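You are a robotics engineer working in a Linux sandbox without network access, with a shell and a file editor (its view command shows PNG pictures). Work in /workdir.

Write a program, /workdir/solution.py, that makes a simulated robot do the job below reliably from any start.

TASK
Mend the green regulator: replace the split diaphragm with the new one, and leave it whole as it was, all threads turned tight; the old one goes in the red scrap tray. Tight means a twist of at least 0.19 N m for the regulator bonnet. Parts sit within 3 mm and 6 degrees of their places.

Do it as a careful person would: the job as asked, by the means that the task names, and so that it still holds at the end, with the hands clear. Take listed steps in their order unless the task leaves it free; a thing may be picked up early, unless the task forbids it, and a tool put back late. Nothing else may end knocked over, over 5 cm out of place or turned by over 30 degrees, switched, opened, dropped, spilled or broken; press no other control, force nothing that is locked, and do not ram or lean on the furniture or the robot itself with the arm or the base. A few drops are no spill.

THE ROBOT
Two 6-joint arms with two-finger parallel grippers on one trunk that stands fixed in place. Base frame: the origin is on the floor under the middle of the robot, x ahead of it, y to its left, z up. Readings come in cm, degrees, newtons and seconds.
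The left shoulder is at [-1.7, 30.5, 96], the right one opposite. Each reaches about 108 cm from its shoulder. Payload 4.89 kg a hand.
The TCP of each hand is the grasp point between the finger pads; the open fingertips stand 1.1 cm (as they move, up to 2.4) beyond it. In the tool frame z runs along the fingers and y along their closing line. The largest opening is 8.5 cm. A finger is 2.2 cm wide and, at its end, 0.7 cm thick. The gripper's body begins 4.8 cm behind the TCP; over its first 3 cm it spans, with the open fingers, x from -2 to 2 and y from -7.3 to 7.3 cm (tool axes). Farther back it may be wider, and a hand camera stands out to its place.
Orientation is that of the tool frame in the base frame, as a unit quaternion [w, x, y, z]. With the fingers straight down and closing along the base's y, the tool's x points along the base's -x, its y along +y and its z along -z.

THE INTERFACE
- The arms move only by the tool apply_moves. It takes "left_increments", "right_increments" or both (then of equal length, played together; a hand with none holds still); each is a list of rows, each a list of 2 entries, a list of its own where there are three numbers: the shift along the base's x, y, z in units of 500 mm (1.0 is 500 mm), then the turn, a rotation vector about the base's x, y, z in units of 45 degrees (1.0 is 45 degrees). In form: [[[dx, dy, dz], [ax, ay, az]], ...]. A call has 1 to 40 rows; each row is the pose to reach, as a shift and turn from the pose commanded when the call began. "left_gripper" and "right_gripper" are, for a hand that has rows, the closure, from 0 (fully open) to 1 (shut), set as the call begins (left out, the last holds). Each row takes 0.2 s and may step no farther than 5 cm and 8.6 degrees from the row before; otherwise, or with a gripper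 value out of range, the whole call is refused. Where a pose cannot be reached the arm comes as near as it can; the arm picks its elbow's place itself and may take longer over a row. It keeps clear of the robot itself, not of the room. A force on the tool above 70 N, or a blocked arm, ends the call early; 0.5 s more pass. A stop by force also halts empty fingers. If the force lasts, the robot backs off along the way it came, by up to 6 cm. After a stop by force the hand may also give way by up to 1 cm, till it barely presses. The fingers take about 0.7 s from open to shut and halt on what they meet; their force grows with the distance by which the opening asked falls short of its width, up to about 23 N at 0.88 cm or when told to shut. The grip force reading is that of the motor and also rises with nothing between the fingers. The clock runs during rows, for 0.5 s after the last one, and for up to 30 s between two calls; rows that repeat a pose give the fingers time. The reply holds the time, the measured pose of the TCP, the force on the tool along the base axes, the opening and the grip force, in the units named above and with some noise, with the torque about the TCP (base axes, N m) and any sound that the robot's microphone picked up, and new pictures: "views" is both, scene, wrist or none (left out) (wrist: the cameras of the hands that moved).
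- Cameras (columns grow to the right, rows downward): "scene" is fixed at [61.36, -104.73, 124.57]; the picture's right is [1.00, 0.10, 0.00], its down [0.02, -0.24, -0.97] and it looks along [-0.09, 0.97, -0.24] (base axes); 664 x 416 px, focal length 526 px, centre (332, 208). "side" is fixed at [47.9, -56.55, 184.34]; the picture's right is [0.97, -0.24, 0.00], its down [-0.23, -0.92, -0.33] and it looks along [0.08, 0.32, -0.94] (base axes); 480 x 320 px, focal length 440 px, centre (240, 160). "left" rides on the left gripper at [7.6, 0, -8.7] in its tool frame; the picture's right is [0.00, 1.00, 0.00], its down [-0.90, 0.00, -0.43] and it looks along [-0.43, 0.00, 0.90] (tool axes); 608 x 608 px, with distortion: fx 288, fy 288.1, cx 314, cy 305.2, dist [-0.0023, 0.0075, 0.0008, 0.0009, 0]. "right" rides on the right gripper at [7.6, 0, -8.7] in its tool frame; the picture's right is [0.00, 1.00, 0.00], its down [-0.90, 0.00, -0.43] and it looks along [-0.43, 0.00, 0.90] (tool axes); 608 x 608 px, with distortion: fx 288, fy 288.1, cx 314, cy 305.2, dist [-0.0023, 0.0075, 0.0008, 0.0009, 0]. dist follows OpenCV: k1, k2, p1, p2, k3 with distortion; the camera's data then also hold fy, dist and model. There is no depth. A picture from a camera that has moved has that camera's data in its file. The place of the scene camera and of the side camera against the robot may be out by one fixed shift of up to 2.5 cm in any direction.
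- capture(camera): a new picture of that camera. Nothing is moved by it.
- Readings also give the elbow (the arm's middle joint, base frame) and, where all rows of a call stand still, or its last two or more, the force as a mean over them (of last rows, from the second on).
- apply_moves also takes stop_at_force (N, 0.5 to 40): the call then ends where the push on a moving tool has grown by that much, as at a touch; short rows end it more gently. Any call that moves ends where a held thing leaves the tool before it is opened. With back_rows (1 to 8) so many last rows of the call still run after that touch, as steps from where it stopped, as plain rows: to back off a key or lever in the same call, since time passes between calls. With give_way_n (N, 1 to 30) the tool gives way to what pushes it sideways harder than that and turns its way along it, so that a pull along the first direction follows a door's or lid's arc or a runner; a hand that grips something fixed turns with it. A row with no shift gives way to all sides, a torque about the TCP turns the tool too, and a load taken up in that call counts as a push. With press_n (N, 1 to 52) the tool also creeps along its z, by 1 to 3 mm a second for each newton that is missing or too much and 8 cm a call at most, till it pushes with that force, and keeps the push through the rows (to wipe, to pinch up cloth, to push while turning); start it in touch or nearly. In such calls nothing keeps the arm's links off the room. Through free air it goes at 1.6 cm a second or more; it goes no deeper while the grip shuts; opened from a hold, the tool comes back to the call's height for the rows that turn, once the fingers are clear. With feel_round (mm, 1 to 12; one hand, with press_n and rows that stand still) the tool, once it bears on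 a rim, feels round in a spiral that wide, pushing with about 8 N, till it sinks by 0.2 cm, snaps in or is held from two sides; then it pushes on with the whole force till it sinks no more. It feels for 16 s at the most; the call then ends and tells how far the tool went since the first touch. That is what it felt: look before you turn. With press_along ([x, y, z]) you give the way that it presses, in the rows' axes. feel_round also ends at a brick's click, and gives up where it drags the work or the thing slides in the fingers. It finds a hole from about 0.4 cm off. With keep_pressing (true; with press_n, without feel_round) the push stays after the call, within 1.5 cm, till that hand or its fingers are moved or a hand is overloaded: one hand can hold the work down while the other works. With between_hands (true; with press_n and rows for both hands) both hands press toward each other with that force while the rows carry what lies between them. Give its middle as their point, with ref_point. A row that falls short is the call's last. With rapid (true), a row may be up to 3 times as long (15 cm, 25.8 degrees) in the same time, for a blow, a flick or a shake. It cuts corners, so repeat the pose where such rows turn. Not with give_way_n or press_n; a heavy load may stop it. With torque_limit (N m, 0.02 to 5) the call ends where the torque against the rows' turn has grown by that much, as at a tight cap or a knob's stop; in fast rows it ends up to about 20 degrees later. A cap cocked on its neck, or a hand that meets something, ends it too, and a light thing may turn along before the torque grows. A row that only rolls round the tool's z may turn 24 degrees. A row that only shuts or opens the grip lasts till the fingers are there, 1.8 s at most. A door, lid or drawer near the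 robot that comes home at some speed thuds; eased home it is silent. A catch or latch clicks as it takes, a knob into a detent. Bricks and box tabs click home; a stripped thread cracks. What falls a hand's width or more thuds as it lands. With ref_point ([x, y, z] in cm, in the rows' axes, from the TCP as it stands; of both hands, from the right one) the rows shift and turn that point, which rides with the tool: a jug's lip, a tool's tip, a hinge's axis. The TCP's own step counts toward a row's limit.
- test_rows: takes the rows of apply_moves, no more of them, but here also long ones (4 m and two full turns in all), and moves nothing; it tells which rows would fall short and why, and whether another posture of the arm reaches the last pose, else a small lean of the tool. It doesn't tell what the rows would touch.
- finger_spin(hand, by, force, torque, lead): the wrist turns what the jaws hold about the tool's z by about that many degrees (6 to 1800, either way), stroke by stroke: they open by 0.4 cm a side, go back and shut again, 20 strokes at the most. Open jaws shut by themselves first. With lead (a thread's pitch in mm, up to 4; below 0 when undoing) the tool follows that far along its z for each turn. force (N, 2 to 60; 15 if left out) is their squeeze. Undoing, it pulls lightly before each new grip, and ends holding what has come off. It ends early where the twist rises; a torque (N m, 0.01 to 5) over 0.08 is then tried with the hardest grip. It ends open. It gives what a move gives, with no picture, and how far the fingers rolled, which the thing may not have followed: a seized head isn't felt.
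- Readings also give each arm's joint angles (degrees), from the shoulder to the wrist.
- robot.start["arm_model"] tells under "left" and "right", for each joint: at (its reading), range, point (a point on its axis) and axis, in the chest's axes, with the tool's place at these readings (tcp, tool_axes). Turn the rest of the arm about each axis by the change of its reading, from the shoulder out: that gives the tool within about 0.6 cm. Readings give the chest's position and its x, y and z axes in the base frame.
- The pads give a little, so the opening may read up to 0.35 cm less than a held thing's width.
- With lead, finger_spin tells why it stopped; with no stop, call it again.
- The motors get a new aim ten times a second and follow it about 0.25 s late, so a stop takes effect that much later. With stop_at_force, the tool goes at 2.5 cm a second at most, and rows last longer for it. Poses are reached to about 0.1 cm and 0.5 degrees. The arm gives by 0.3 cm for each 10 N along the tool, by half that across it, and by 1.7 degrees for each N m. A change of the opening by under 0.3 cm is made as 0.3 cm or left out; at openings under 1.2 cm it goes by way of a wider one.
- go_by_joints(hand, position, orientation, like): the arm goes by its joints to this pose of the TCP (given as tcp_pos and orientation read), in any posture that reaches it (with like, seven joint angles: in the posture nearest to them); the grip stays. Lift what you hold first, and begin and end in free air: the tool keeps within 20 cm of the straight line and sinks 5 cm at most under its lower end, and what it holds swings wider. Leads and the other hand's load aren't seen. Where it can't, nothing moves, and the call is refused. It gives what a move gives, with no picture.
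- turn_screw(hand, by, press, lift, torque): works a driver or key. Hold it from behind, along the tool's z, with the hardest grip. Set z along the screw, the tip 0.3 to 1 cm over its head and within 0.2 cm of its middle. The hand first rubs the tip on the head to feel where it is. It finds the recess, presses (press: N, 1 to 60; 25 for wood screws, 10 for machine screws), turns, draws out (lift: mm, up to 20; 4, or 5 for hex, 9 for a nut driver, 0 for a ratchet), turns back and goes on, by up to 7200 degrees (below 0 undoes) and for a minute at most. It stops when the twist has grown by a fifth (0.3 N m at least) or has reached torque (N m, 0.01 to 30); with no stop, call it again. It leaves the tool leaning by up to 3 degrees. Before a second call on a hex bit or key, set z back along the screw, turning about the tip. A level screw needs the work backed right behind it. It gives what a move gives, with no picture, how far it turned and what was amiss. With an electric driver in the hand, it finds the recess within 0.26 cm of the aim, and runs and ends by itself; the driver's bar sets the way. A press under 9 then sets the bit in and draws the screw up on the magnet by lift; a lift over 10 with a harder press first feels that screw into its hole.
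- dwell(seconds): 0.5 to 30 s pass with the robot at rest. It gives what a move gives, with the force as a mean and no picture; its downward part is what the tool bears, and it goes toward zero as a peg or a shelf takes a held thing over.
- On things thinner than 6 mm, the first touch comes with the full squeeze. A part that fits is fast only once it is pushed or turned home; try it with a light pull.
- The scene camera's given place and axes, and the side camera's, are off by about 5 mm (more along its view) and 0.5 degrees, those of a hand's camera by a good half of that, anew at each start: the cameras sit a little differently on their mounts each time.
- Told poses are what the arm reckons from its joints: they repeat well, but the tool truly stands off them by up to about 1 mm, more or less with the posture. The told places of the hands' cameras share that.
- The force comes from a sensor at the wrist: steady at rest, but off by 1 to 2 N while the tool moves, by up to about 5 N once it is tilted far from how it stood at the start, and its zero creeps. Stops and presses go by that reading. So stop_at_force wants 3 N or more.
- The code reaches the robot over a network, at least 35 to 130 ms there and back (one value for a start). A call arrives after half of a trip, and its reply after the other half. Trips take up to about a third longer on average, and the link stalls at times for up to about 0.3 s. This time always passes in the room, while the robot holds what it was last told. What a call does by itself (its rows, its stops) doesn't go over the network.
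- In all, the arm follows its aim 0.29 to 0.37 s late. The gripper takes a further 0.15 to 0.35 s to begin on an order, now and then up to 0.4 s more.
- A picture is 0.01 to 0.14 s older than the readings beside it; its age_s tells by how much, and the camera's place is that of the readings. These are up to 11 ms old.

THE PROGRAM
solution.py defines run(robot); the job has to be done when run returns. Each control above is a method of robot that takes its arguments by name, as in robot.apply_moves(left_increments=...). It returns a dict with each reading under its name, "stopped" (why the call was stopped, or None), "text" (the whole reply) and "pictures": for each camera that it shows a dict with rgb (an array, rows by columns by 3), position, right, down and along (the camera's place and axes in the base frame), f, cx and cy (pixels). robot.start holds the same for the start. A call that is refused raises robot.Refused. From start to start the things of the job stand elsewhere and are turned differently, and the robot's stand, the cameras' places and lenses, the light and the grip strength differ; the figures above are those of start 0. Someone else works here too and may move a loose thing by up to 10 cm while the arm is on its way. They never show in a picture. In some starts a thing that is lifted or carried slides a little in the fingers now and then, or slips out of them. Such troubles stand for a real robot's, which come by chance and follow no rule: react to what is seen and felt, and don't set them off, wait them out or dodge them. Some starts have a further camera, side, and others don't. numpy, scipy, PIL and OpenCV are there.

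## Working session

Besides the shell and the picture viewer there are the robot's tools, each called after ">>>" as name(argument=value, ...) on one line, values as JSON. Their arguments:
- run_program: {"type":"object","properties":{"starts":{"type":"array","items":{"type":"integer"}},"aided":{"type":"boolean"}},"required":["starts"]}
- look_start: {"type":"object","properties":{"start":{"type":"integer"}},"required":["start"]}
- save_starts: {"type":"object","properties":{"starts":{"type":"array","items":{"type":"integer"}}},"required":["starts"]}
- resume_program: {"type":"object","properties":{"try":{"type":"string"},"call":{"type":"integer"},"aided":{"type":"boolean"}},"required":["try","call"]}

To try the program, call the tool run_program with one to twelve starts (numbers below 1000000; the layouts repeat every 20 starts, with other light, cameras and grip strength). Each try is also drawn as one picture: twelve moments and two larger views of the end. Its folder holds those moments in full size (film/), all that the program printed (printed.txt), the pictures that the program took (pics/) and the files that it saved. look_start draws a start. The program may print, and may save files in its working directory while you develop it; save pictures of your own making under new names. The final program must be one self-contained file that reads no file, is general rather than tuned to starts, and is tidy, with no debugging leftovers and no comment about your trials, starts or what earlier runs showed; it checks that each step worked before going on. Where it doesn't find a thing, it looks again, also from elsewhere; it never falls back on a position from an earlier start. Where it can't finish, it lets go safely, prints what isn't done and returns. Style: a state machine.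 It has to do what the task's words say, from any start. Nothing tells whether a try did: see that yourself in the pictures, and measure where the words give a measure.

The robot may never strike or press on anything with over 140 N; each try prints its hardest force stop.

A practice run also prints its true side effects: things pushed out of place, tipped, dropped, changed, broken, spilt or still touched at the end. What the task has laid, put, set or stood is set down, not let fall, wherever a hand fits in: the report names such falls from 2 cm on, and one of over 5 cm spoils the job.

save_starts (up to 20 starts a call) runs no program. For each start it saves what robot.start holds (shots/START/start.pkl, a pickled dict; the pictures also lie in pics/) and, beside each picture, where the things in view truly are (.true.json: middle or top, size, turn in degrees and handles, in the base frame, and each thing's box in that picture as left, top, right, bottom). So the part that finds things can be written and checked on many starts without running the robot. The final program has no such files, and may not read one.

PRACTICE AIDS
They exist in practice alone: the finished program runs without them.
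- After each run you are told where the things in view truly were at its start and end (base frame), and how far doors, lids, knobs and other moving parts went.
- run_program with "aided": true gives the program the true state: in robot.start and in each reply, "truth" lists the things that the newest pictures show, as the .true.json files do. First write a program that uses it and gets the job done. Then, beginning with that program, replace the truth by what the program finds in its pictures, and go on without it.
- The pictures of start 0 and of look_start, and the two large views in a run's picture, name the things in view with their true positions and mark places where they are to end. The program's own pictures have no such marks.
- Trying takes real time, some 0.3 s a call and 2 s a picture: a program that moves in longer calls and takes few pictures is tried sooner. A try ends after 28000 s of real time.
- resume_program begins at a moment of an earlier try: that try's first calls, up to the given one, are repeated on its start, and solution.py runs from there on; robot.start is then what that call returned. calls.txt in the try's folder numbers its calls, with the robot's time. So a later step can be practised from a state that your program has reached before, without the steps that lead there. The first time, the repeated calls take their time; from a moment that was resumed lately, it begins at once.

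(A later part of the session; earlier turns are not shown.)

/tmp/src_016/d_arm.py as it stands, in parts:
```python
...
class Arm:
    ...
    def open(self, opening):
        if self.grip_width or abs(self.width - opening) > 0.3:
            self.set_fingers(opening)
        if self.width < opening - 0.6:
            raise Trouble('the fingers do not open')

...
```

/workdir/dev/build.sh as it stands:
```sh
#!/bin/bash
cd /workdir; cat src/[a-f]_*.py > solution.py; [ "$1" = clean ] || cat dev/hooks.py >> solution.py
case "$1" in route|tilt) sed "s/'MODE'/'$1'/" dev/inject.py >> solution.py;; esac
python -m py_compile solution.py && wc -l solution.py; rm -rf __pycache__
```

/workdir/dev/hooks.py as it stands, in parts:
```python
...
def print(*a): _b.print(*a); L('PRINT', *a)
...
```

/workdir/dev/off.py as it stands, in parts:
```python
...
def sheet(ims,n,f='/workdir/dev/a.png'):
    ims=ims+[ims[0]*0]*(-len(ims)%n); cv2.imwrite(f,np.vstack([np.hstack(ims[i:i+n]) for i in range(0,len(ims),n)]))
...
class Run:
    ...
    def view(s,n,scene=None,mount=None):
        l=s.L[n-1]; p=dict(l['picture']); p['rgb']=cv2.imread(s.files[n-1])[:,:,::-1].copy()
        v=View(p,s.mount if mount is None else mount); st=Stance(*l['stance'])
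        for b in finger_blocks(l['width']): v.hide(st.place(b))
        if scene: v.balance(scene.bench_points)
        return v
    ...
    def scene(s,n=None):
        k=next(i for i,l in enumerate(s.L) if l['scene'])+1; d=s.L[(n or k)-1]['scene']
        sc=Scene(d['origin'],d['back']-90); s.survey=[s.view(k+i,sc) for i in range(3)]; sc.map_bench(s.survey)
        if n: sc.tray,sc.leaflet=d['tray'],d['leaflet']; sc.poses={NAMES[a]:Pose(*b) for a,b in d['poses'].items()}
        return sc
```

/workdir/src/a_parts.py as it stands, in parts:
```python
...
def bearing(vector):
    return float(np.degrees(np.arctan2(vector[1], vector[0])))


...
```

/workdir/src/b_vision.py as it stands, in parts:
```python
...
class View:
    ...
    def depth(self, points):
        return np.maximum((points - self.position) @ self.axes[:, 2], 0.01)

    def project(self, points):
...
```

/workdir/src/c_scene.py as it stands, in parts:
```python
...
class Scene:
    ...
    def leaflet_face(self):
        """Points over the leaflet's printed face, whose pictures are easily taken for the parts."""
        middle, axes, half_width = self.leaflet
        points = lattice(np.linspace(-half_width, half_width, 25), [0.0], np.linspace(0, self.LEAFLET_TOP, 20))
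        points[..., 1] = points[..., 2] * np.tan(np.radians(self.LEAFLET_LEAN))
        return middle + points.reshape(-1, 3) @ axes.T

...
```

```bash
cd /workdir/dev && cat > t17.py <<'EOF'
from off import *
r=Run('017_start47'); sc=r.scene(101)
m,ax,hw=sc.leaflet; print((m-sc.origin)@sc.axes, bearing(ax[:,0]), hw)
ims=[]
for n in (98,99,100,101):
    v=r.view(n,sc); im=v.picture['rgb'][:,:,::-1].copy()
    for p in v.project(sc.leaflet_face()[v.depth(sc.leaflet_face())>1]): cv2.circle(im,tuple(np.int32(p)),1,(0,0,255),-1)
    ims.append(im)
sheet(ims,2)
EOF
python t17.py
```

```text
[ 7.4   8.54 -0.  ] -44.55918236730578 22.503082679701706
```

View /workdir/dev/a.png

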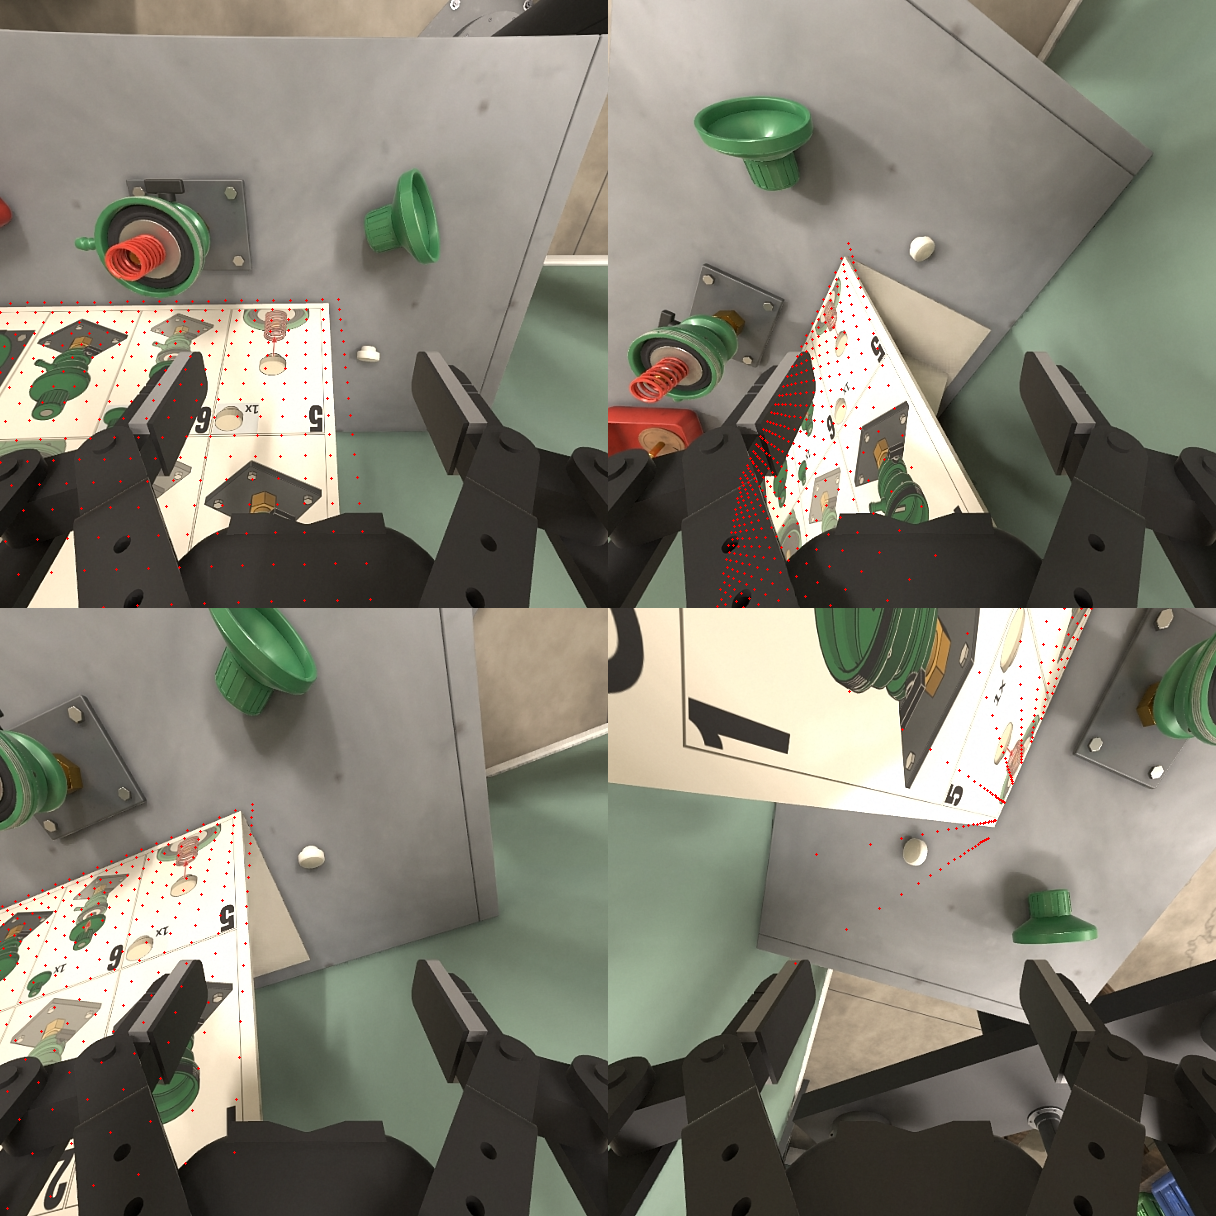

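```bash
cd /workdir && dev/build.sh route && cat > dev/inj.py <<'EOF'
import re,sys,glob,numpy as np
R=np.array([[.7071,-.7071,0],[.7071,.7071,0],[0,0,1]])
for f in sorted(glob.glob(f'/workdir/runs/{sys.argv[1]}*/log.txt')):
    L=open(f).read().split('\n'); print('####',f.split('/')[-2])
    o=np.array([float(x) for x in re.search(r'origin \[(.*?)\]','\n'.join(L))[1].split()])
    for i,l in enumerate(L):
        if l.startswith('INJECT'):
            name=l[7:l.index('[')-1]; p=np.array([float(x) for x in re.search(r'\[(.*?)\]',l)[1].split()])
            j=next((k for k in range(i+1,len(L)) if L[k].startswith('INJECT')),len(L))
            t=next((m for m in L[i:i+25] if 'truth' in m and name in m),None); fo=[m.split()[-1] for m in L[i:j] if 'found' in m]
            q=(R@(np.array(eval(re.search(r'(\[.*?\])',t)[1]))-o)).round() if t else None
            print('  ',name[:9],(R@p).round(),'->',q,t and re.search(r'tilt \d+',t)[0],'| found',*fo)
EOF
```

```text
1785 solution.py
```

>>> run_program(starts=[40,41,42,44,46,47], aided=true)

```text
start 40: the program ran to its end; ended at 566 s after 293 calls; force stops 0; side effects: mend split was dropped, not set down; picture: runs/018_start40/film.png
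truly, at the start (base frame, cm): new diaphragm middle [48.9, -16.0, 91.2], turned -149.0 degrees; regulator bonnet middle [63.5, -21.4, 101.5], turned -45.0 degrees; red scrap tray top [74.0, -37.9, 90.4], turned -66.0 degrees; regulator leaflet middle [74.8, -9.0, 103.3], turned -45.0 degrees
truly, at the end (base frame, cm): new diaphragm middle [48.9, -15.9, 91.2], turned -149.0 degrees; pressure plate middle [59.8, -20.4, 91.5], turned -40.0 degrees; range spring middle [49.6, -2.5, 91.2], turned 128.0 degrees; spring button middle [55.2, -13.0, 96.1], turned -45.0 degrees; regulator bonnet middle [54.9, -12.4, 92.7], turned 46.0 degrees; split diaphragm middle [65.9, -28.5, 91.2], turned 52.0 degrees; red scrap tray top [74.0, -37.9, 90.4], turned -66.0 degrees
The bonnet slipped out of the fingers.
The spring button slipped out of the fingers.
The range spring slipped out of the fingers.
The pressure plate slipped out of the fingers.
The split diaphragm slipped out of the fingers.
Cannot go on: the hand cannot get at the split diaphragm.
Not done: laying the old diaphragm in the tray, fitting the new diaphragm, fitting the pressure plate, fitting the range spring, fitting the spring button, fitting the bonnet, tightening the bonnet.
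pics 75 calls 293 cpu 72 extra {('FIND', 'bonnet'): 1, ('FIND', 'spring bu'): 1, ('FIND', 'range spr'): 1, ('FIND', 'pressure '): 1, ('FIND', 'split dia'): 1}

start 41: the program ran to its end; ended at 556 s after 280 calls; force stops 0; side effects: mend split on the floor; mend split was dropped, not set down; picture: runs/018_start41/film.png
truly, at the start (base frame, cm): new diaphragm middle [64.5, 37.9, 91.2], turned 24.0 degrees; regulator bonnet middle [74.1, 31.7, 101.5], turned -45.0 degrees; red scrap tray top [90.8, 13.0, 90.4], turned -30.0 degrees
truly, at the end (base frame, cm): new diaphragm middle [64.8, 37.4, 91.2], turned 25.0 degrees; pressure plate middle [50.1, 47.3, 90.7], turned 0.0 degrees; range spring middle [56.3, 49.3, 91.6], turned -45.0 degrees; spring button middle [79.7, 20.4, 90.8], turned -15.0 degrees; regulator bonnet middle [60.2, 43.1, 92.6], turned 4.0 degrees; split diaphragm middle [161.7, -19.3, 1.2], turned 166.0 degrees; red scrap tray top [90.8, 13.0, 90.4], turned -30.0 degrees
The bonnet slipped out of the fingers.
The spring button slipped out of the fingers.
The range spring slipped out of the fingers.
The pressure plate slipped out of the fingers.
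The split diaphragm slipped out of the fingers.
Cannot go on: the split diaphragm is not to be seen.
Not done: laying the old diaphragm in the tray, fitting the new diaphragm, fitting the pressure plate, fitting the range spring, fitting the spring button, fitting the bonnet, tightening the bonnet.
pics 66 calls 280 cpu 37 extra {('FIND', 'bonnet'): 1, ('FIND', 'spring bu'): 1, ('FIND', 'range spr'): 1, ('FIND', 'pressure '): 1, ('FIND', 'new diaph'): 1, ('FIND', 'split dia'): 1}

start 42: the program ran to its end; ended at 1098 s after 582 calls; force stops 0; side effects: none; picture: runs/018_start42/film.png
truly, at the start (base frame, cm): new diaphragm middle [45.5, -1.9, 91.2], turned 158.0 degrees; regulator bonnet middle [67.0, -17.8, 101.5], turned -45.0 degrees; red scrap tray top [82.4, -40.6, 90.4], turned -50.0 degrees; red scrap tray middle [82.4, -40.6, 91.5], turned -50.0 degrees
truly, at the end (base frame, cm): new diaphragm middle [66.9, -17.7, 100.0], turned 175.0 degrees; pressure plate middle [66.9, -17.8, 99.7], turned 114.0 degrees; range spring middle [67.0, -17.8, 100.9], turned 9.0 degrees; spring button middle [63.7, -5.6, 91.3], turned 177.0 degrees; regulator bonnet middle [44.9, 6.0, 92.6], turned 7.0 degrees; split diaphragm middle [82.6, -40.8, 91.6], turned 84.0 degrees; red scrap tray top [82.5, -40.7, 90.4], turned -49.0 degrees
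The bonnet slipped out of the fingers.
The spring button slipped out of the fingers.
The range spring slipped out of the fingers.
The pressure plate slipped out of the fingers.
The split diaphragm slipped out of the fingers.
The new diaphragm slipped out of the fingers.
The pressure plate slipped out of the fingers.
The range spring slipped out of the fingers.
Cannot go on: the hand cannot get at the spring button.
Not done: fitting the spring button, fitting the bonnet, tightening the bonnet.
pics 140 calls 582 cpu 133 extra {('FIND', 'bonnet'): 1, ('FIND', 'spring bu'): 2, ('FIND', 'range spr'): 3, ('FIND', 'pressure '): 3, ('FIND', 'split dia'): 1, ('FIND', 'new diaph'): 3, ('SEAT', 'new diaph'): 2, ('SEAT', 'pressure '): 8, ('SEAT', 'range spr'): 2}

start 44: the program ran to its end; ended at 1750 s after 996 calls; force stops 0; side effects: mend split was dropped, not set down; picture: runs/018_start44/film.png
truly, at the start (base frame, cm): new diaphragm middle [55.5, -23.3, 91.2], turned -41.0 degrees; regulator bonnet middle [67.0, -24.9, 101.5], turned -45.0 degrees; red scrap tray top [72.9, -39.9, 90.4], turned -50.0 degrees
truly, at the end (base frame, cm): new diaphragm middle [67.0, -24.9, 100.0], turned -39.0 degrees; pressure plate middle [67.0, -24.9, 99.7], turned -177.0 degrees; spring button middle [49.2, -1.5, 91.1], turned -51.0 degrees; regulator bonnet middle [51.4, -12.2, 92.6], turned -29.0 degrees; split diaphragm middle [72.8, -36.7, 91.6], turned 124.0 degrees; red scrap tray top [72.9, -39.9, 90.4], turned -50.0 degrees
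The bonnet slipped out of the fingers.
The spring button slipped out of the fingers.
The range spring slipped out of the fingers.
The pressure plate slipped out of the fingers.
The split diaphragm slipped out of the fingers.
The new diaphragm slipped out of the fingers.
The pressure plate slipped out of the fingers.
The range spring slipped out of the fingers.
Cannot go on: the range spring is not to be seen.
Not done: fitting the range spring, fitting the spring button, fitting the bonnet, tightening the bonnet.
pics 281 calls 996 cpu 297 extra {('FIND', 'bonnet'): 1, ('FIND', 'spring bu'): 1, ('FIND', 'range spr'): 7, ('FIND', 'pressure '): 2, ('FIND', 'split dia'): 1, ('SEAT', 'new diaph'): 2, ('FIND', 'new diaph'): 1, ('SEAT', 'pressure '): 2}

start 46: the program ran to its end; ended at 1440 s after 810 calls; force stops 0; side effects: mend split was dropped, not set down; picture: runs/018_start46/film.png
truly, at the start (base frame, cm): new diaphragm middle [50.9, -10.3, 91.2], turned -100.0 degrees; regulator bonnet middle [63.5, -21.4, 101.5], turned -45.0 degrees; red scrap tray top [80.6, -37.0, 90.4], turned -41.0 degrees; regulator leaflet middle [70.3, -2.7, 103.3], turned -44.0 degrees
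truly, at the end (base frame, cm): new diaphragm middle [63.5, -21.2, 100.0], turned -49.0 degrees; pressure plate middle [63.5, -21.3, 99.7], turned -23.0 degrees; range spring middle [63.6, -21.3, 100.9], turned -118.0 degrees; spring button middle [45.3, -17.0, 90.8], turned -122.0 degrees; regulator bonnet middle [46.2, -4.9, 92.6], turned -7.0 degrees; split diaphragm middle [79.5, -36.3, 91.6], turned -45.0 degrees; red scrap tray top [80.6, -37.0, 90.4], turned -41.0 degrees
The bonnet slipped out of the fingers.
The spring button slipped out of the fingers.
The range spring slipped out of the fingers.
The pressure plate slipped out of the fingers.
The split diaphragm slipped out of the fingers.
The new diaphragm slipped out of the fingers.
The pressure plate slipped out of the fingers.
The range spring slipped out of the fingers.
The spring button slipped out of the fingers.
Cannot go on: no headway at the step "grip".
Not done: fitting the spring button, fitting the bonnet, tightening the bonnet.
pics 205 calls 810 cpu 164 extra {('FIND', 'bonnet'): 2, ('FIND', 'spring bu'): 20, ('FIND', 'range spr'): 2, ('FIND', 'pressure '): 2, ('FIND', 'split dia'): 1, ('SEAT', 'new diaph'): 2, ('FIND', 'new diaph'): 1, ('SEAT', 'pressure '): 2, ('SEAT', 'range spr'): 4, ('SEAT', 'spring bu'): 2}

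start 47: the program ran to its end; ended at 406 s after 179 calls; force stops 0; side effects: none; picture: runs/018_start47/film.png
truly, at the start (base frame, cm): new diaphragm middle [55.2, -22.4, 91.2], turned 88.0 degrees; regulator bonnet middle [67.0, -24.9, 101.5], turned -45.0 degrees; red scrap tray top [82.9, -45.5, 90.4], turned -20.0 degrees
truly, at the end (base frame, cm): new diaphragm middle [55.2, -22.4, 91.2], turned 88.0 degrees; pressure plate middle [67.0, -24.9, 99.7], turned -45.0 degrees; range spring middle [67.0, -24.9, 100.9], turned -45.0 degrees; spring button middle [67.0, -24.9, 102.6], turned -45.0 degrees; regulator bonnet middle [62.9, -19.3, 93.4], turned 63.0 degrees; split diaphragm middle [67.0, -24.9, 100.0], turned -45.0 degrees; red scrap tray top [82.9, -45.5, 90.4], turned -20.0 degrees
The bonnet slipped out of the fingers.
Cannot go on: the bonnet is not to be seen.
Not done: laying the old diaphragm in the tray, fitting the new diaphragm, fitting the pressure plate, fitting the range spring, fitting the spring button, fitting the bonnet, tightening the bonnet.
pics 42 calls 179 cpu 68 extra {('FIND', 'bonnet'): 1}
```

```bash
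cd /workdir && python dev/inj.py 018
```

```text
#### 018_start40
   bonnet [-9. -1. 11.] -> [-12.   0.   3.] tilt 2 | found 1
   spring bu [-12.  -0.   7.] -> [-12.   0.   6.] tilt 2 | found 32
   range spr [-13.   0.   9.] -> [-23.   3.   1.] tilt 90 | found 90
   pressure  [-4. -1. 13.] -> [-3. -2.  2.] tilt 180 | found 177
   split dia [ 8. -2. 11.] -> [ 7. -3.  1.] tilt 142 | found 142
#### 018_start41
   bonnet [-17.  -1.   6.] -> [-18.  -2.   3.] tilt 0 | found 0
   spring bu [12. -4.  5.] -> [12. -4.  1.] tilt 0 | found 0
   range spr [-25.   0.   6.] -> [-25.  -0.   2.] tilt 0 | found 0
   pressure  [-3. -1. 13.] -> [-3. -1. 10.] tilt 0 | found 1 0
   split dia [ 5. -1. 11.] -> None None | found
#### 018_start42
   bonnet [-3. -0. 15.] -> [-31.  -0.   3.] tilt 2 | found 2
   spring bu [-2. -0. 14.] -> [-12.   1.   1.] tilt 90 | found 90
   range spr [-0.  0. 13.] -> None None | found 0
   pressure  [-4. -1. 13.] -> [-7.  3.  1.] tilt 180 | found 180
   split dia [10. -2. 11.] -> [16. -5.  3.] tilt 38 | found 38 0 0 0
   new diaph [-12.  -2.   5.] -> [-12.   0.   1.] tilt 0 | found 0 90
   pressure  [-13.  -3.   7.] -> [-13.  -3.   1.] tilt 180 | found 180 0
   range spr [15. -6.  5.] -> [15. -6.  2.] tilt 0 | found 0
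#### 018_start44
   bonnet [ 0.  0. 12.] -> [-0.  0. 12.] tilt 0 | found 0
   spring bu [-28.   4.   5.] -> [-29.   4.   1.] tilt 49 | found 51
   range spr [-6.  1. 11.] -> [-12.   1.   2.] tilt 0 | found 0
   pressure  [ 2. -0. 13.] -> [ 3. -1. 10.] tilt 0 | found 1
   split dia [ 9. -4. 11.] -> [12. -4.  2.] tilt 142 | found 142
   new diaph [-9. -7.  3.] -> None None | found 0
   pressure  [24. -5.  6.] -> [24. -5.  1.] tilt 0 | found 0
   range spr [-7.  1. 11.] -> [-1.  4.  2.] tilt 180 | found 16 28 90 19 90
#### 018_start46
   bonnet [-21.  -1.   5.] -> [-23.  -2.   3.] tilt 2 | found 2
   spring bu [-10.  -6.   3.] -> [-9. -6.  1.] tilt 0 | found 0
   range spr [ 9. -5.  8.] -> [ 9. -5.  2.] tilt 0 | found 0
   pressure  [ 3.  1. 13.] -> [ 3.  1. 10.] tilt 0 | found 1
   split dia [22.  1. 11.] -> [22.  1.  2.] tilt 0 | found 0
   new diaph [-9. -1. 10.] -> [-9. -1.  1.] tilt 0 | found 0
   pressure  [10.  4.  6.] -> None None | found 0
   range spr [ 2. -1. 13.] -> [ 2. -1. 11.] tilt 9 | found 10 0
   spring bu [-8. -5.  9.] -> [-13.  -5.   1.] tilt 180 | found 180 180 180 180 180 180 180 180 180 180 180 180 180 180 180 180 180 180 180
#### 018_start47
   bonnet [-10.  -0.   7.] -> [-7.  1.  3.] tilt 108 | found
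```

```bash
cd /workdir && f=runs/018_start46/log.txt; n=$(grep -n "INJECT spring button" $f | tail -1 | cut -d: -f1); sed -n "$((n+20)),$((n+110))p" $f | grep -v "  mv .*[0-9] $" | cut -c1-170 | head -48; echo; f=runs/018_start47/log.txt;  n=$(grep -n "INJECT" $f | tail -1 | cut -d: -f1); sed -n "$n,\$p" $f | grep -v " mv " | cut -c1-150 | head -30
```

```text
   pic 98 call 437 [ 50.89 -15.83  97.65] 105 -1
     best_fit spring button [ 50.77 -15.87  90.06] tilt 0 score 0.43 vis 1.00 err 
     best_fit spring button [ 50.94 -15.68  91.66] tilt 180 score 0.83 vis 1.00 err 
   found [ 50.94 -15.68  91.66] [ 0. -0. -1.] 180
== choose spring button call 437
== grip spring button call 437
     grasp (array([ 50.94, -16.61,  92.78]), 90, 40, 4.3)
   pic 99 call 441 [ 50.93 -23.07 100.48] 90 40
     fit spring button [ 50.93 -15.69  91.66] tilt 180 score 0.57 vis 1.00 err 
   pic 100 call 443 [ 50.9  -18.88  95.48] 90 40
     fit spring button [ 50.93 -15.72  91.66] tilt 180 score 0.52 vis 1.00 err 
   pic 101 call 445 [ 50.89 -16.67  92.83] 90 40
     fit spring button [ 50.98 -15.73  91.66] tilt 180 score 0.26 vis 1.00 err 
== choose spring button call 446
== find spring button call 446
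     route gap 1.03 12 z 22 22 22 22 22 22 22 22 22 22 22 22
   pic 102 call 450 [ 50.91 -15.71 112.06] 45 0
     best_fit spring button [ 50.86 -15.75  90.06] tilt 0 score 0.89 vis 1.00 err 
     best_fit spring button [ 50.97 -15.64  91.66] tilt 180 score 0.91 vis 1.00 err 
   pic 103 call 453 [ 50.83 -15.73  97.7 ] -15 0
   pic 104 call 456 [ 50.84 -15.76  97.7 ] 45 0
   pic 105 call 459 [ 50.82 -15.77  97.71] 105 -1
     best_fit spring button [ 50.75 -15.87  90.06] tilt 0 score 0.45 vis 1.00 err 
     best_fit spring button [ 50.94 -15.68  91.66] tilt 180 score 0.84 vis 1.00 err 
   found [ 50.94 -15.68  91.66] [ 0. -0. -1.] 180
== choose spring button call 459
== grip spring button call 459
     grasp (array([ 50.94, -16.61,  92.78]), 90, 40, 4.3)
   pic 106 call 463 [ 50.98 -23.1  100.44] 90 40
     fit spring button [ 50.95 -15.69  91.66] tilt 180 score 0.57 vis 1.00 err 
   pic 107 call 465 [ 50.88 -18.83  95.47] 90 39
     fit spring button [ 50.93 -15.77  91.66] tilt 180 score 0.51 vis 1.00 err 
   pic 108 call 467 [ 50.89 -16.66  92.82] 90 40
     fit spring button [ 50.98 -15.96  91.66] tilt 180 score 0.25 vis 1.00 err 
== choose spring button call 468
== find spring button call 468
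     route gap 1.02 12 z 22 22 22 22 22 22 22 22 22 22 22 22
   pic 109 call 472 [ 50.9  -15.74 112.06] 45 0
     best_fit spring button [ 50.85 -15.76  90.06] tilt 0 score 0.93 vis 1.00 err 
     best_fit spring button [ 50.96 -15.65  91.66] tilt 180 score 0.93 vis 1.00 err 
   pic 110 call 475 [ 50.88 -15.71  97.71] -15 0
   pic 111 call 478 [ 50.86 -15.74  97.72] 45 0
   pic 112 call 481 [ 50.83 -15.74  97.7 ] 105 0
     best_fit spring button [ 50.77 -15.86  90.06] tilt 0 score 0.43 vis 1.00 err 
     best_fit spring button [ 50.95 -15.69  91.66] tilt 180 score 0.82 vis 1.00 err 
   found [ 50.95 -15.69  91.66] [ 0. -0. -1.] 180
== choose spring button call 481
== grip spring button call 481

INJECT bonnet [-6.84  6.81  6.9 ] 0
PRINT The bonnet slipped out of the fingers.
== choose bonnet call 73
== find bonnet call 73
      truth pressure plate [67.0, -24.9, 99.7] tilt 0 [99.0, 100.4]
      truth range spring [67.0, -24.9, 100.9] tilt 0 [99.2, 102.5]
      truth spring button [67.0, -24.9, 102.6] tilt 0 [101.8, 103.4]
      truth regulator bonnet [62.9, -19.3, 93.4] tilt 108 [87.4, 99.5]
      truth split diaphragm [67.0, -24.9, 100.0] tilt 0 [98.8, 101.2]
   pic 10 call 77 [ 67.02 -24.87 111.97] 45 -1
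     best_fit bonnet [ 63.65 -19.2   90.  ] tilt 0 score 0.18 vis 0.66 err 
     best_fit bonnet [ 64.52 -19.81  94.08] tilt 118 score 0.40 vis 0.67 err 
     best_fit bonnet [ 63.26 -18.08  95.99] tilt 130 score 0.34 vis 0.75 err 
   pic 11 call 80 [ 67.01 -24.86 111.98] 45 0
     best_fit bonnet [ 63.61 -19.26  90.  ] tilt 0 score 0.18 vis 0.66 err 
     best_fit bonnet [ 63.75 -18.99  94.08] tilt 118 score 0.31 vis 0.78 err 
     best_fit bonnet [ 63.1  -18.22  96.61] tilt 127 score 0.38 vis 0.74 err 
   pic 12 call 83 [ 64.89 -26.95 112.  ] 45 0
     best_fit bonnet [ 64.25 -18.3   90.  ] tilt 0 score 0.27 vis 0.67 err 
     best_fit bonnet [ 64.65 -19.66  94.1 ] tilt 118 score 0.41 vis 0.66 err 
     best_fit bonnet [ 61.9  -17.9   95.33] tilt 97 score 0.45 vis 0.80 err 
   pic 13 call 86 [ 63.93 -19.52 105.44] -15 0
   pic 14 call 89 [ 63.91 -19.51 107.43] 45 0
   pic 15 call 92 [ 63.89 -19.5  105.45] 105 0
     best_fit bonnet [ 62.38 -18.84  90.  ] tilt 0 score 0.13 vis 0.88 err 
     best_fit bonnet [ 61.46 -18.16  94.08] tilt 118 score 0.36 vis 0.89 err 
     best_fit bonnet [ 60.99 -18.19  95.2 ] tilt 122 score 0.35 vis 0.91 err 
   pic 16 call 95 [ 53.53 -15.69 112.04] 45 0
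     best_fit bonnet [ 64.1  -18.59  90.  ] tilt 0 score 0.31 vis 0.94 err 
     best_fit bonnet [ 64.07 -18.73  94.1 ] tilt 118 score 0.42 vis 1.00 err 
```

```bash
cd /workdir; ls; ls src dev; wc -l src/*; cat dev/build.sh; cat src/a_parts.py
```

```text
dev
pics
runs
shots
solution.py
src
start0
dev:
a.png
aided.py
b.png
build.sh
colstat.py
core0.py
hooks.py
inj.py
inject.py
lib.py
m_left.png
m_right.png
m_scene.png
m_side.png
mont.py
off.py
ov.py
pk.py
rect.py
shapefit.py
sheet.py
t1.py
t10.py
t11.py
t12.py
t13.py
t14.py
t15.py
t16.py
t17.py
t2.py
t3.py
t4.py
t5.py
t6.py
t7.py
t8.py
t9.py

src:
a_parts.py
b_vision.py
c_scene.py
d_arm.py
e_plans.py
f_job.py
  313 src/a_parts.py
  328 src/b_vision.py
  210 src/c_scene.py
  157 src/d_arm.py
  182 src/e_plans.py
  492 src/f_job.py
 1682 total
#!/bin/bash
cd /workdir; cat src/[a-f]_*.py > solution.py; [ "$1" = clean ] || cat dev/hooks.py >> solution.py
case "$1" in route|tilt) sed "s/'MODE'/'$1'/" dev/inject.py >> solution.py;; esac
python -m py_compile solution.py && wc -l solution.py; rm -rf __pycache__
"""Replace the split diaphragm of the green regulator.

One arm does the work, guided by the camera on its hand.  It unscrews the bonnet,
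parks the inner parts on the bench, lays the old diaphragm in the scrap tray, builds
the regulator up again on the new diaphragm and screws the bonnet tight.

Lengths are in cm, angles in degrees, forces in N and torques in N m.
"""
from collections import Counter, defaultdict
from dataclasses import dataclass, replace
from enum import Enum, auto
from functools import cached_property
from itertools import product, takewhile

import cv2
import numpy as np
from scipy.ndimage import gaussian_filter1d, maximum_filter1d
from scipy.optimize import least_squares
from scipy.spatial.transform import Rotation

UP = np.array([0.0, 0.0, 1.0])
LEVEL = np.array([1.0, 1.0, 0.0])


class Trouble(Exception):
    """The job cannot go on."""


class Dropped(Exception):
    """The part is no longer between the fingers."""


# ------------------------------------------------------------------ geometry

def heading(angle):
    return np.array([np.cos(np.radians(angle)), np.sin(np.radians(angle)), 0.0])


def bearing(vector):
    return float(np.degrees(np.arctan2(vector[1], vector[0])))


def wrapped(angle):
    return (angle + 180) % 360 - 180


def length(vector):
    return np.linalg.norm(vector, axis=-1)


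def level_axes(angle):
    """Axes, as columns, that are turned by this angle about the vertical."""
    return np.column_stack([heading(angle), heading(angle + 90), UP])


def lattice(*ticks):
    return np.stack(np.meshgrid(*ticks, indexing='ij'), axis=-1)


def rings(profile, count=60):
    """Points on the circles (radius, height) round the z axis."""
    angles = np.linspace(0, 2 * np.pi, count, endpoint=False)
    return np.concatenate([np.column_stack([r * np.cos(angles), r * np.sin(angles), np.full(count, h)])
                           for r, h in profile])


def gap_beyond(*excess):
    """Signed distance to a solid, from how far a point lies beyond each pair of its faces."""
    return np.sqrt(sum(np.maximum(e, 0) ** 2 for e in excess)) + np.minimum(np.maximum.reduce(excess), 0)


def gap_to_box(points, middle, half):
    return gap_beyond(*(np.abs(points - middle) - half).T)


def gap_to_tube(points, inner, outer, low, high):
    radial, height = np.hypot(points[:, 0], points[:, 1]), points[:, 2]
    across = np.maximum(radial - outer, inner - radial) if inner else radial - outer
    return gap_beyond(across, np.maximum(height - high, low - height))


@dataclass(frozen=True, eq=False)
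class Pose:
    """Where a round part is: the middle of its underside and the way its axis points."""
    foot: np.ndarray
    axis: np.ndarray = None

    def __post_init__(self):
        object.__setattr__(self, 'axis', UP if self.axis is None else self.axis / length(self.axis))

    @property
    def tilt(self):
        return float(np.degrees(np.arccos(np.clip(self.axis[2], -1, 1))))

    @cached_property
    def axes(self):
        hinge = heading(bearing(self.axis) + 90)
        return Rotation.from_rotvec(hinge * self.tilt, degrees=True).as_matrix()

    def at(self, height):
        return self.foot + height * self.axis

    def place(self, points):
        return self.foot + points @ self.axes.T


@dataclass(frozen=True, eq=False)
class Stance:
    """A pose of the hand.  The fingers close along a level line.

    At no tilt they point down and the camera looks along the yaw; a tilt swings the
    fingertips towards the yaw and brings the camera lower.
    """
    position: np.ndarray
    yaw: float
    tilt: float = 0.0

    @cached_property
    def axes(self):
        return Rotation.from_euler('ZY', [self.yaw, 180 - self.tilt], degrees=True).as_matrix()

    def shifted(self, shift):
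        return replace(self, position=self.position + shift)

    def backed(self, distance):
        return self.shifted(-distance * self.axes[:, 2])

    def at_height(self, z):
        return replace(self, position=self.position * LEVEL + z * UP)

    def place(self, points):
        return self.position + points @ self.axes.T

    def carry(self, hold):
        """The pose of a part that has the pose `hold` in the tool's frame."""
        return Pose(self.place(hold.foot), self.axes @ hold.axis)

    def hold_of(self, pose):
        return Pose((pose.foot - self.position) @ self.axes, pose.axis @ self.axes)

    def way_to(self, goal, step=3.5, turn=7.0):
        """Evenly spaced stances up to the goal, without this one."""
        shift, yaw, tilt = goal.position - self.position, goal.yaw - self.yaw, goal.tilt - self.tilt
        count = int(np.ceil(max(length(shift) / step, np.hypot(yaw, tilt) / turn, 1)))
        return [Stance(self.position + f * shift, self.yaw + f * yaw, self.tilt + f * tilt)
                for f in np.arange(1, count + 1) / count]


def path(*corners, step=3.5):
    """Stances along straight lines through the corners, without the first."""
    return [stance for start, end in zip(corners, corners[1:]) for stance in start.way_to(end, step)]


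# ------------------------------------------------------------------ the parts

@dataclass(frozen=True)
class Zone:
    """A stretch of a part by which the fingers can take it."""
    width: float
    height: float
    depth: float        # how far the fingertips go beyond that height


@dataclass(frozen=True, eq=False)
class Part:
    """A round part of the regulator.  Its own heights count from its foot."""
    name: str
    layer: int          # its place in the stack, from below
    pieces: tuple       # convex pieces from the foot up: (colour, ((radius, height), ...))
    seat: float         # height of its foot over the bench when it is in its place
    entry: float        # the same, where it begins to enter that place
    zones: tuple        # where it is gripped; the second is for when it lies upside down
    rests: tuple        # the tilts at which it can lie when it has fallen over

    @cached_property
    def profile(self):
        return np.array([circle for _, circles in self.pieces for circle in circles])

    @cached_property
    def radius(self):
        return self.profile[:, 0].max()

    @cached_property
    def height(self):
        return self.profile[:, 1].max()

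    @cached_property
    def colour(self):
        return self.pieces[0][0]

    @cached_property
    def core(self):
        """Height of the middle of its widest stretch."""
        return self.profile[self.profile[:, 0] == self.radius, 1].mean()

    @cached_property
    def topple(self):
        """A tilt from which it may no longer fall back on its foot."""
        return np.degrees(np.arctan2(self.profile[0, 0], max(self.core, self.height / 2)))

    @cached_property
    def piece_points(self):
        return [rings(circles) for _, circles in self.pieces]

    @cached_property
    def skin(self):
        return rings(self.profile, 16)

    @cached_property
    def solid(self):
        """Points all through it."""
        circles = []
        for _, piece in self.pieces:
            radii, heights = np.array(piece).T
            for height in np.linspace(heights[0], heights[-1], 2 + int(2 * np.ptp(heights))):
                circles += [(radius, height) for radius in np.arange(np.interp(height, heights, radii), 0, -0.5)]
        return rings(circles, 32)

    def middle(self, pose):
        return pose.at(self.height / 2)

    def top(self, pose):
        return pose.place(self.skin)[:, 2].max()

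    def bottom(self, pose):
        return pose.place(self.skin)[:, 2].min()

    def gap(self, pose, points):
        """Distance of points from the part, each piece taken as the cone frustum that it spans."""
        local = (points - pose.foot) @ pose.axes
        gaps = []
        for _, circles in self.pieces:
            radii, heights = np.array(circles).T
            gaps.append(gap_to_tube(local, 0, np.interp(local[:, 2], heights, radii), heights[0], heights[-1]))
        return np.min(gaps, axis=0)


def diaphragm(name, colour):
    return Part(name, 0, ((colour, ((3.13, 0.0), (3.13, 0.23))),
                          ('brass', ((0.49, 0.23), (0.49, 2.3), (0.39, 2.4)))),
                seat=8.8, entry=9.6, zones=(Zone(1.0, 1.4, 0.9), Zone(6.26, 0.12, 0.9)), rests=(142,))


OLD = diaphragm('split diaphragm', 'brown')
NEW = diaphragm('new diaphragm', 'black')
PLATE = Part('pressure plate', 1, (('metal', ((2.16, 0.0), (2.16, 0.22))),
                                   ('neutral', ((0.85, 0.22), (0.85, 1.2), (0.68, 1.38)))),
             seat=9.0, entry=11.2, zones=(Zone(1.69, 0.9, 0.5), Zone(4.32, 0.11, 0.7)), rests=(142, 180))
SPRING = Part('range spring', 2, (('red', ((1.11, 0.0), (1.2, 0.11), (1.2, 3.14), (1.11, 3.25))),),
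              seat=9.2, entry=11.2, zones=(Zone(2.47, 2.2, 1.0),), rests=(90,))
BUTTON = Part('spring button', 3, (('cream', ((0.75, 0.0), (0.85, 0.72))),
                                   ('cream', ((1.33, 0.72), (1.33, 1.49), (1.22, 1.6)))),
              seat=11.8, entry=12.5, zones=(Zone(2.66, 1.15, 0.45), Zone(2.66, 0.85, 0.25)), rests=(51, 90, 180))
BONNET = Part('bonnet', 4, (('green', ((4.15, 0.0), (4.15, 0.86), (1.9, 2.8))),
                            ('green', ((1.98, 2.8), (1.98, 5.0), (1.86, 5.15))),
                            ('neutral', ((0.9, 5.2),))),
              seat=8.9, entry=13.4, zones=(Zone(3.93, 4.1, 0.95), Zone(8.3, 0.43, 0.9)), rests=(118, 180))
KNOB = BONNET.zones[0]

AS_FOUND = (OLD, PLATE, SPRING, BUTTON, BONNET)
MENDED = (NEW, PLATE, SPRING, BUTTON, BONNET)

# Spans the whole regulator above its stand, from the point of the bench under its axis.
REGULATOR_HULL = rings([(3.2, 3), (4.3, BONNET.seat), (4.3, BONNET.seat + 1), (2.1, BONNET.seat + BONNET.height)])

THREAD_PITCH = 0.15
THREAD_LENGTH = 0.45
SNUG_TWIST = 0.12       # the bonnet has begun to bear
FIRM_TWIST = 0.25       # well over the 0.19 that the job asks for
FULL_TWIST = 0.40       # the bonnet is right home


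# ------------------------------------------------------------------ the hand

FULL_OPENING = 8.5
CAMERA = np.array([7.6, 0, -8.7])       # in the tool's frame
OVERVIEW_HEIGHT = 123   # the hands pass over all that is on the bench at this height


def fingertip(opening):
    """How far the fingertips stand beyond the tool point."""
    return float(np.interp(opening, (1.7, 2.9, 4.25, 5.9, 8.5), (2.41, 2.34, 2.21, 1.9, 1.1)))


def finger_blocks(opening):
    """Corners, in the tool's frame, of convex blocks that enclose the fingers and their links."""
    face, tip = opening / 2, fingertip(opening)
    pad = product((-1.1, 1.1), (face, face + 0.7), (tip, tip - 3.8))
    back = product((-1.2, 1.2), (face + 0.3, face + 1.5), (tip - 0.6, tip - 4.5))
    links = [*product((-2, 2), (face - 0.1, face + 3.4), (tip - 4.2,)), *product((-2, 2), (0, 7.3), (-8,))]
    blocks = [np.array(list(block)) for block in (pad, back, links)]
    return blocks + [block * (1, -1, 1) for block in blocks]


def slides_between_fingers(points, width):
    """Whether the fingers can slide over these points of the tool's frame and shut to this width."""
    x, y, z = np.abs(points[:, 0]), np.abs(points[:, 1]), points[:, 2] - fingertip(width)
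    at_pads = (x < 1.15) & (y > width / 2 + 0.15) & (z < 0.05)
    at_links = (x < 2.3) & (z < -4.4)
    return not (at_pads | at_links).any()


def hand_points(opening):
    """Points over the outside of the hand, in the tool's frame; all but the fingers with a margin."""
    face, tip = opening / 2, fingertip(opening)
    half = [*product((-1.1, 0, 1.1), (face, face + 0.7), (tip,)),
            *product((-1.2, 0, 1.2), (face, face + 0.75, face + 1.5), tip - np.array([0.6, 1.6, 2.6, 3.6]))]
    for outer, z in np.linspace((face + 3.7, tip - 4.4), (7.6, -9.8), 5):
        half += product((-2.3, 0, 2.3), np.linspace(0, outer, 5), (min(z, -2.3),))
    half += product((-5.9, -4.3, -2.7), (0.8, 2.4), (-8.0, -10.5, -13.0))
    half += product((4.5, 6.0, 7.5, 9.0, 10.6), (0.6, 1.8), (-8.0, -10.2, -12.6))
    wrist = rings([(4.3, -10), (4.3, -13), (4.5, -16)] + [(7.0, -z) for z in (20, 24, 28, 32)], 14)
    return np.concatenate([half, np.array(half) * (1, -1, 1), wrist])
```

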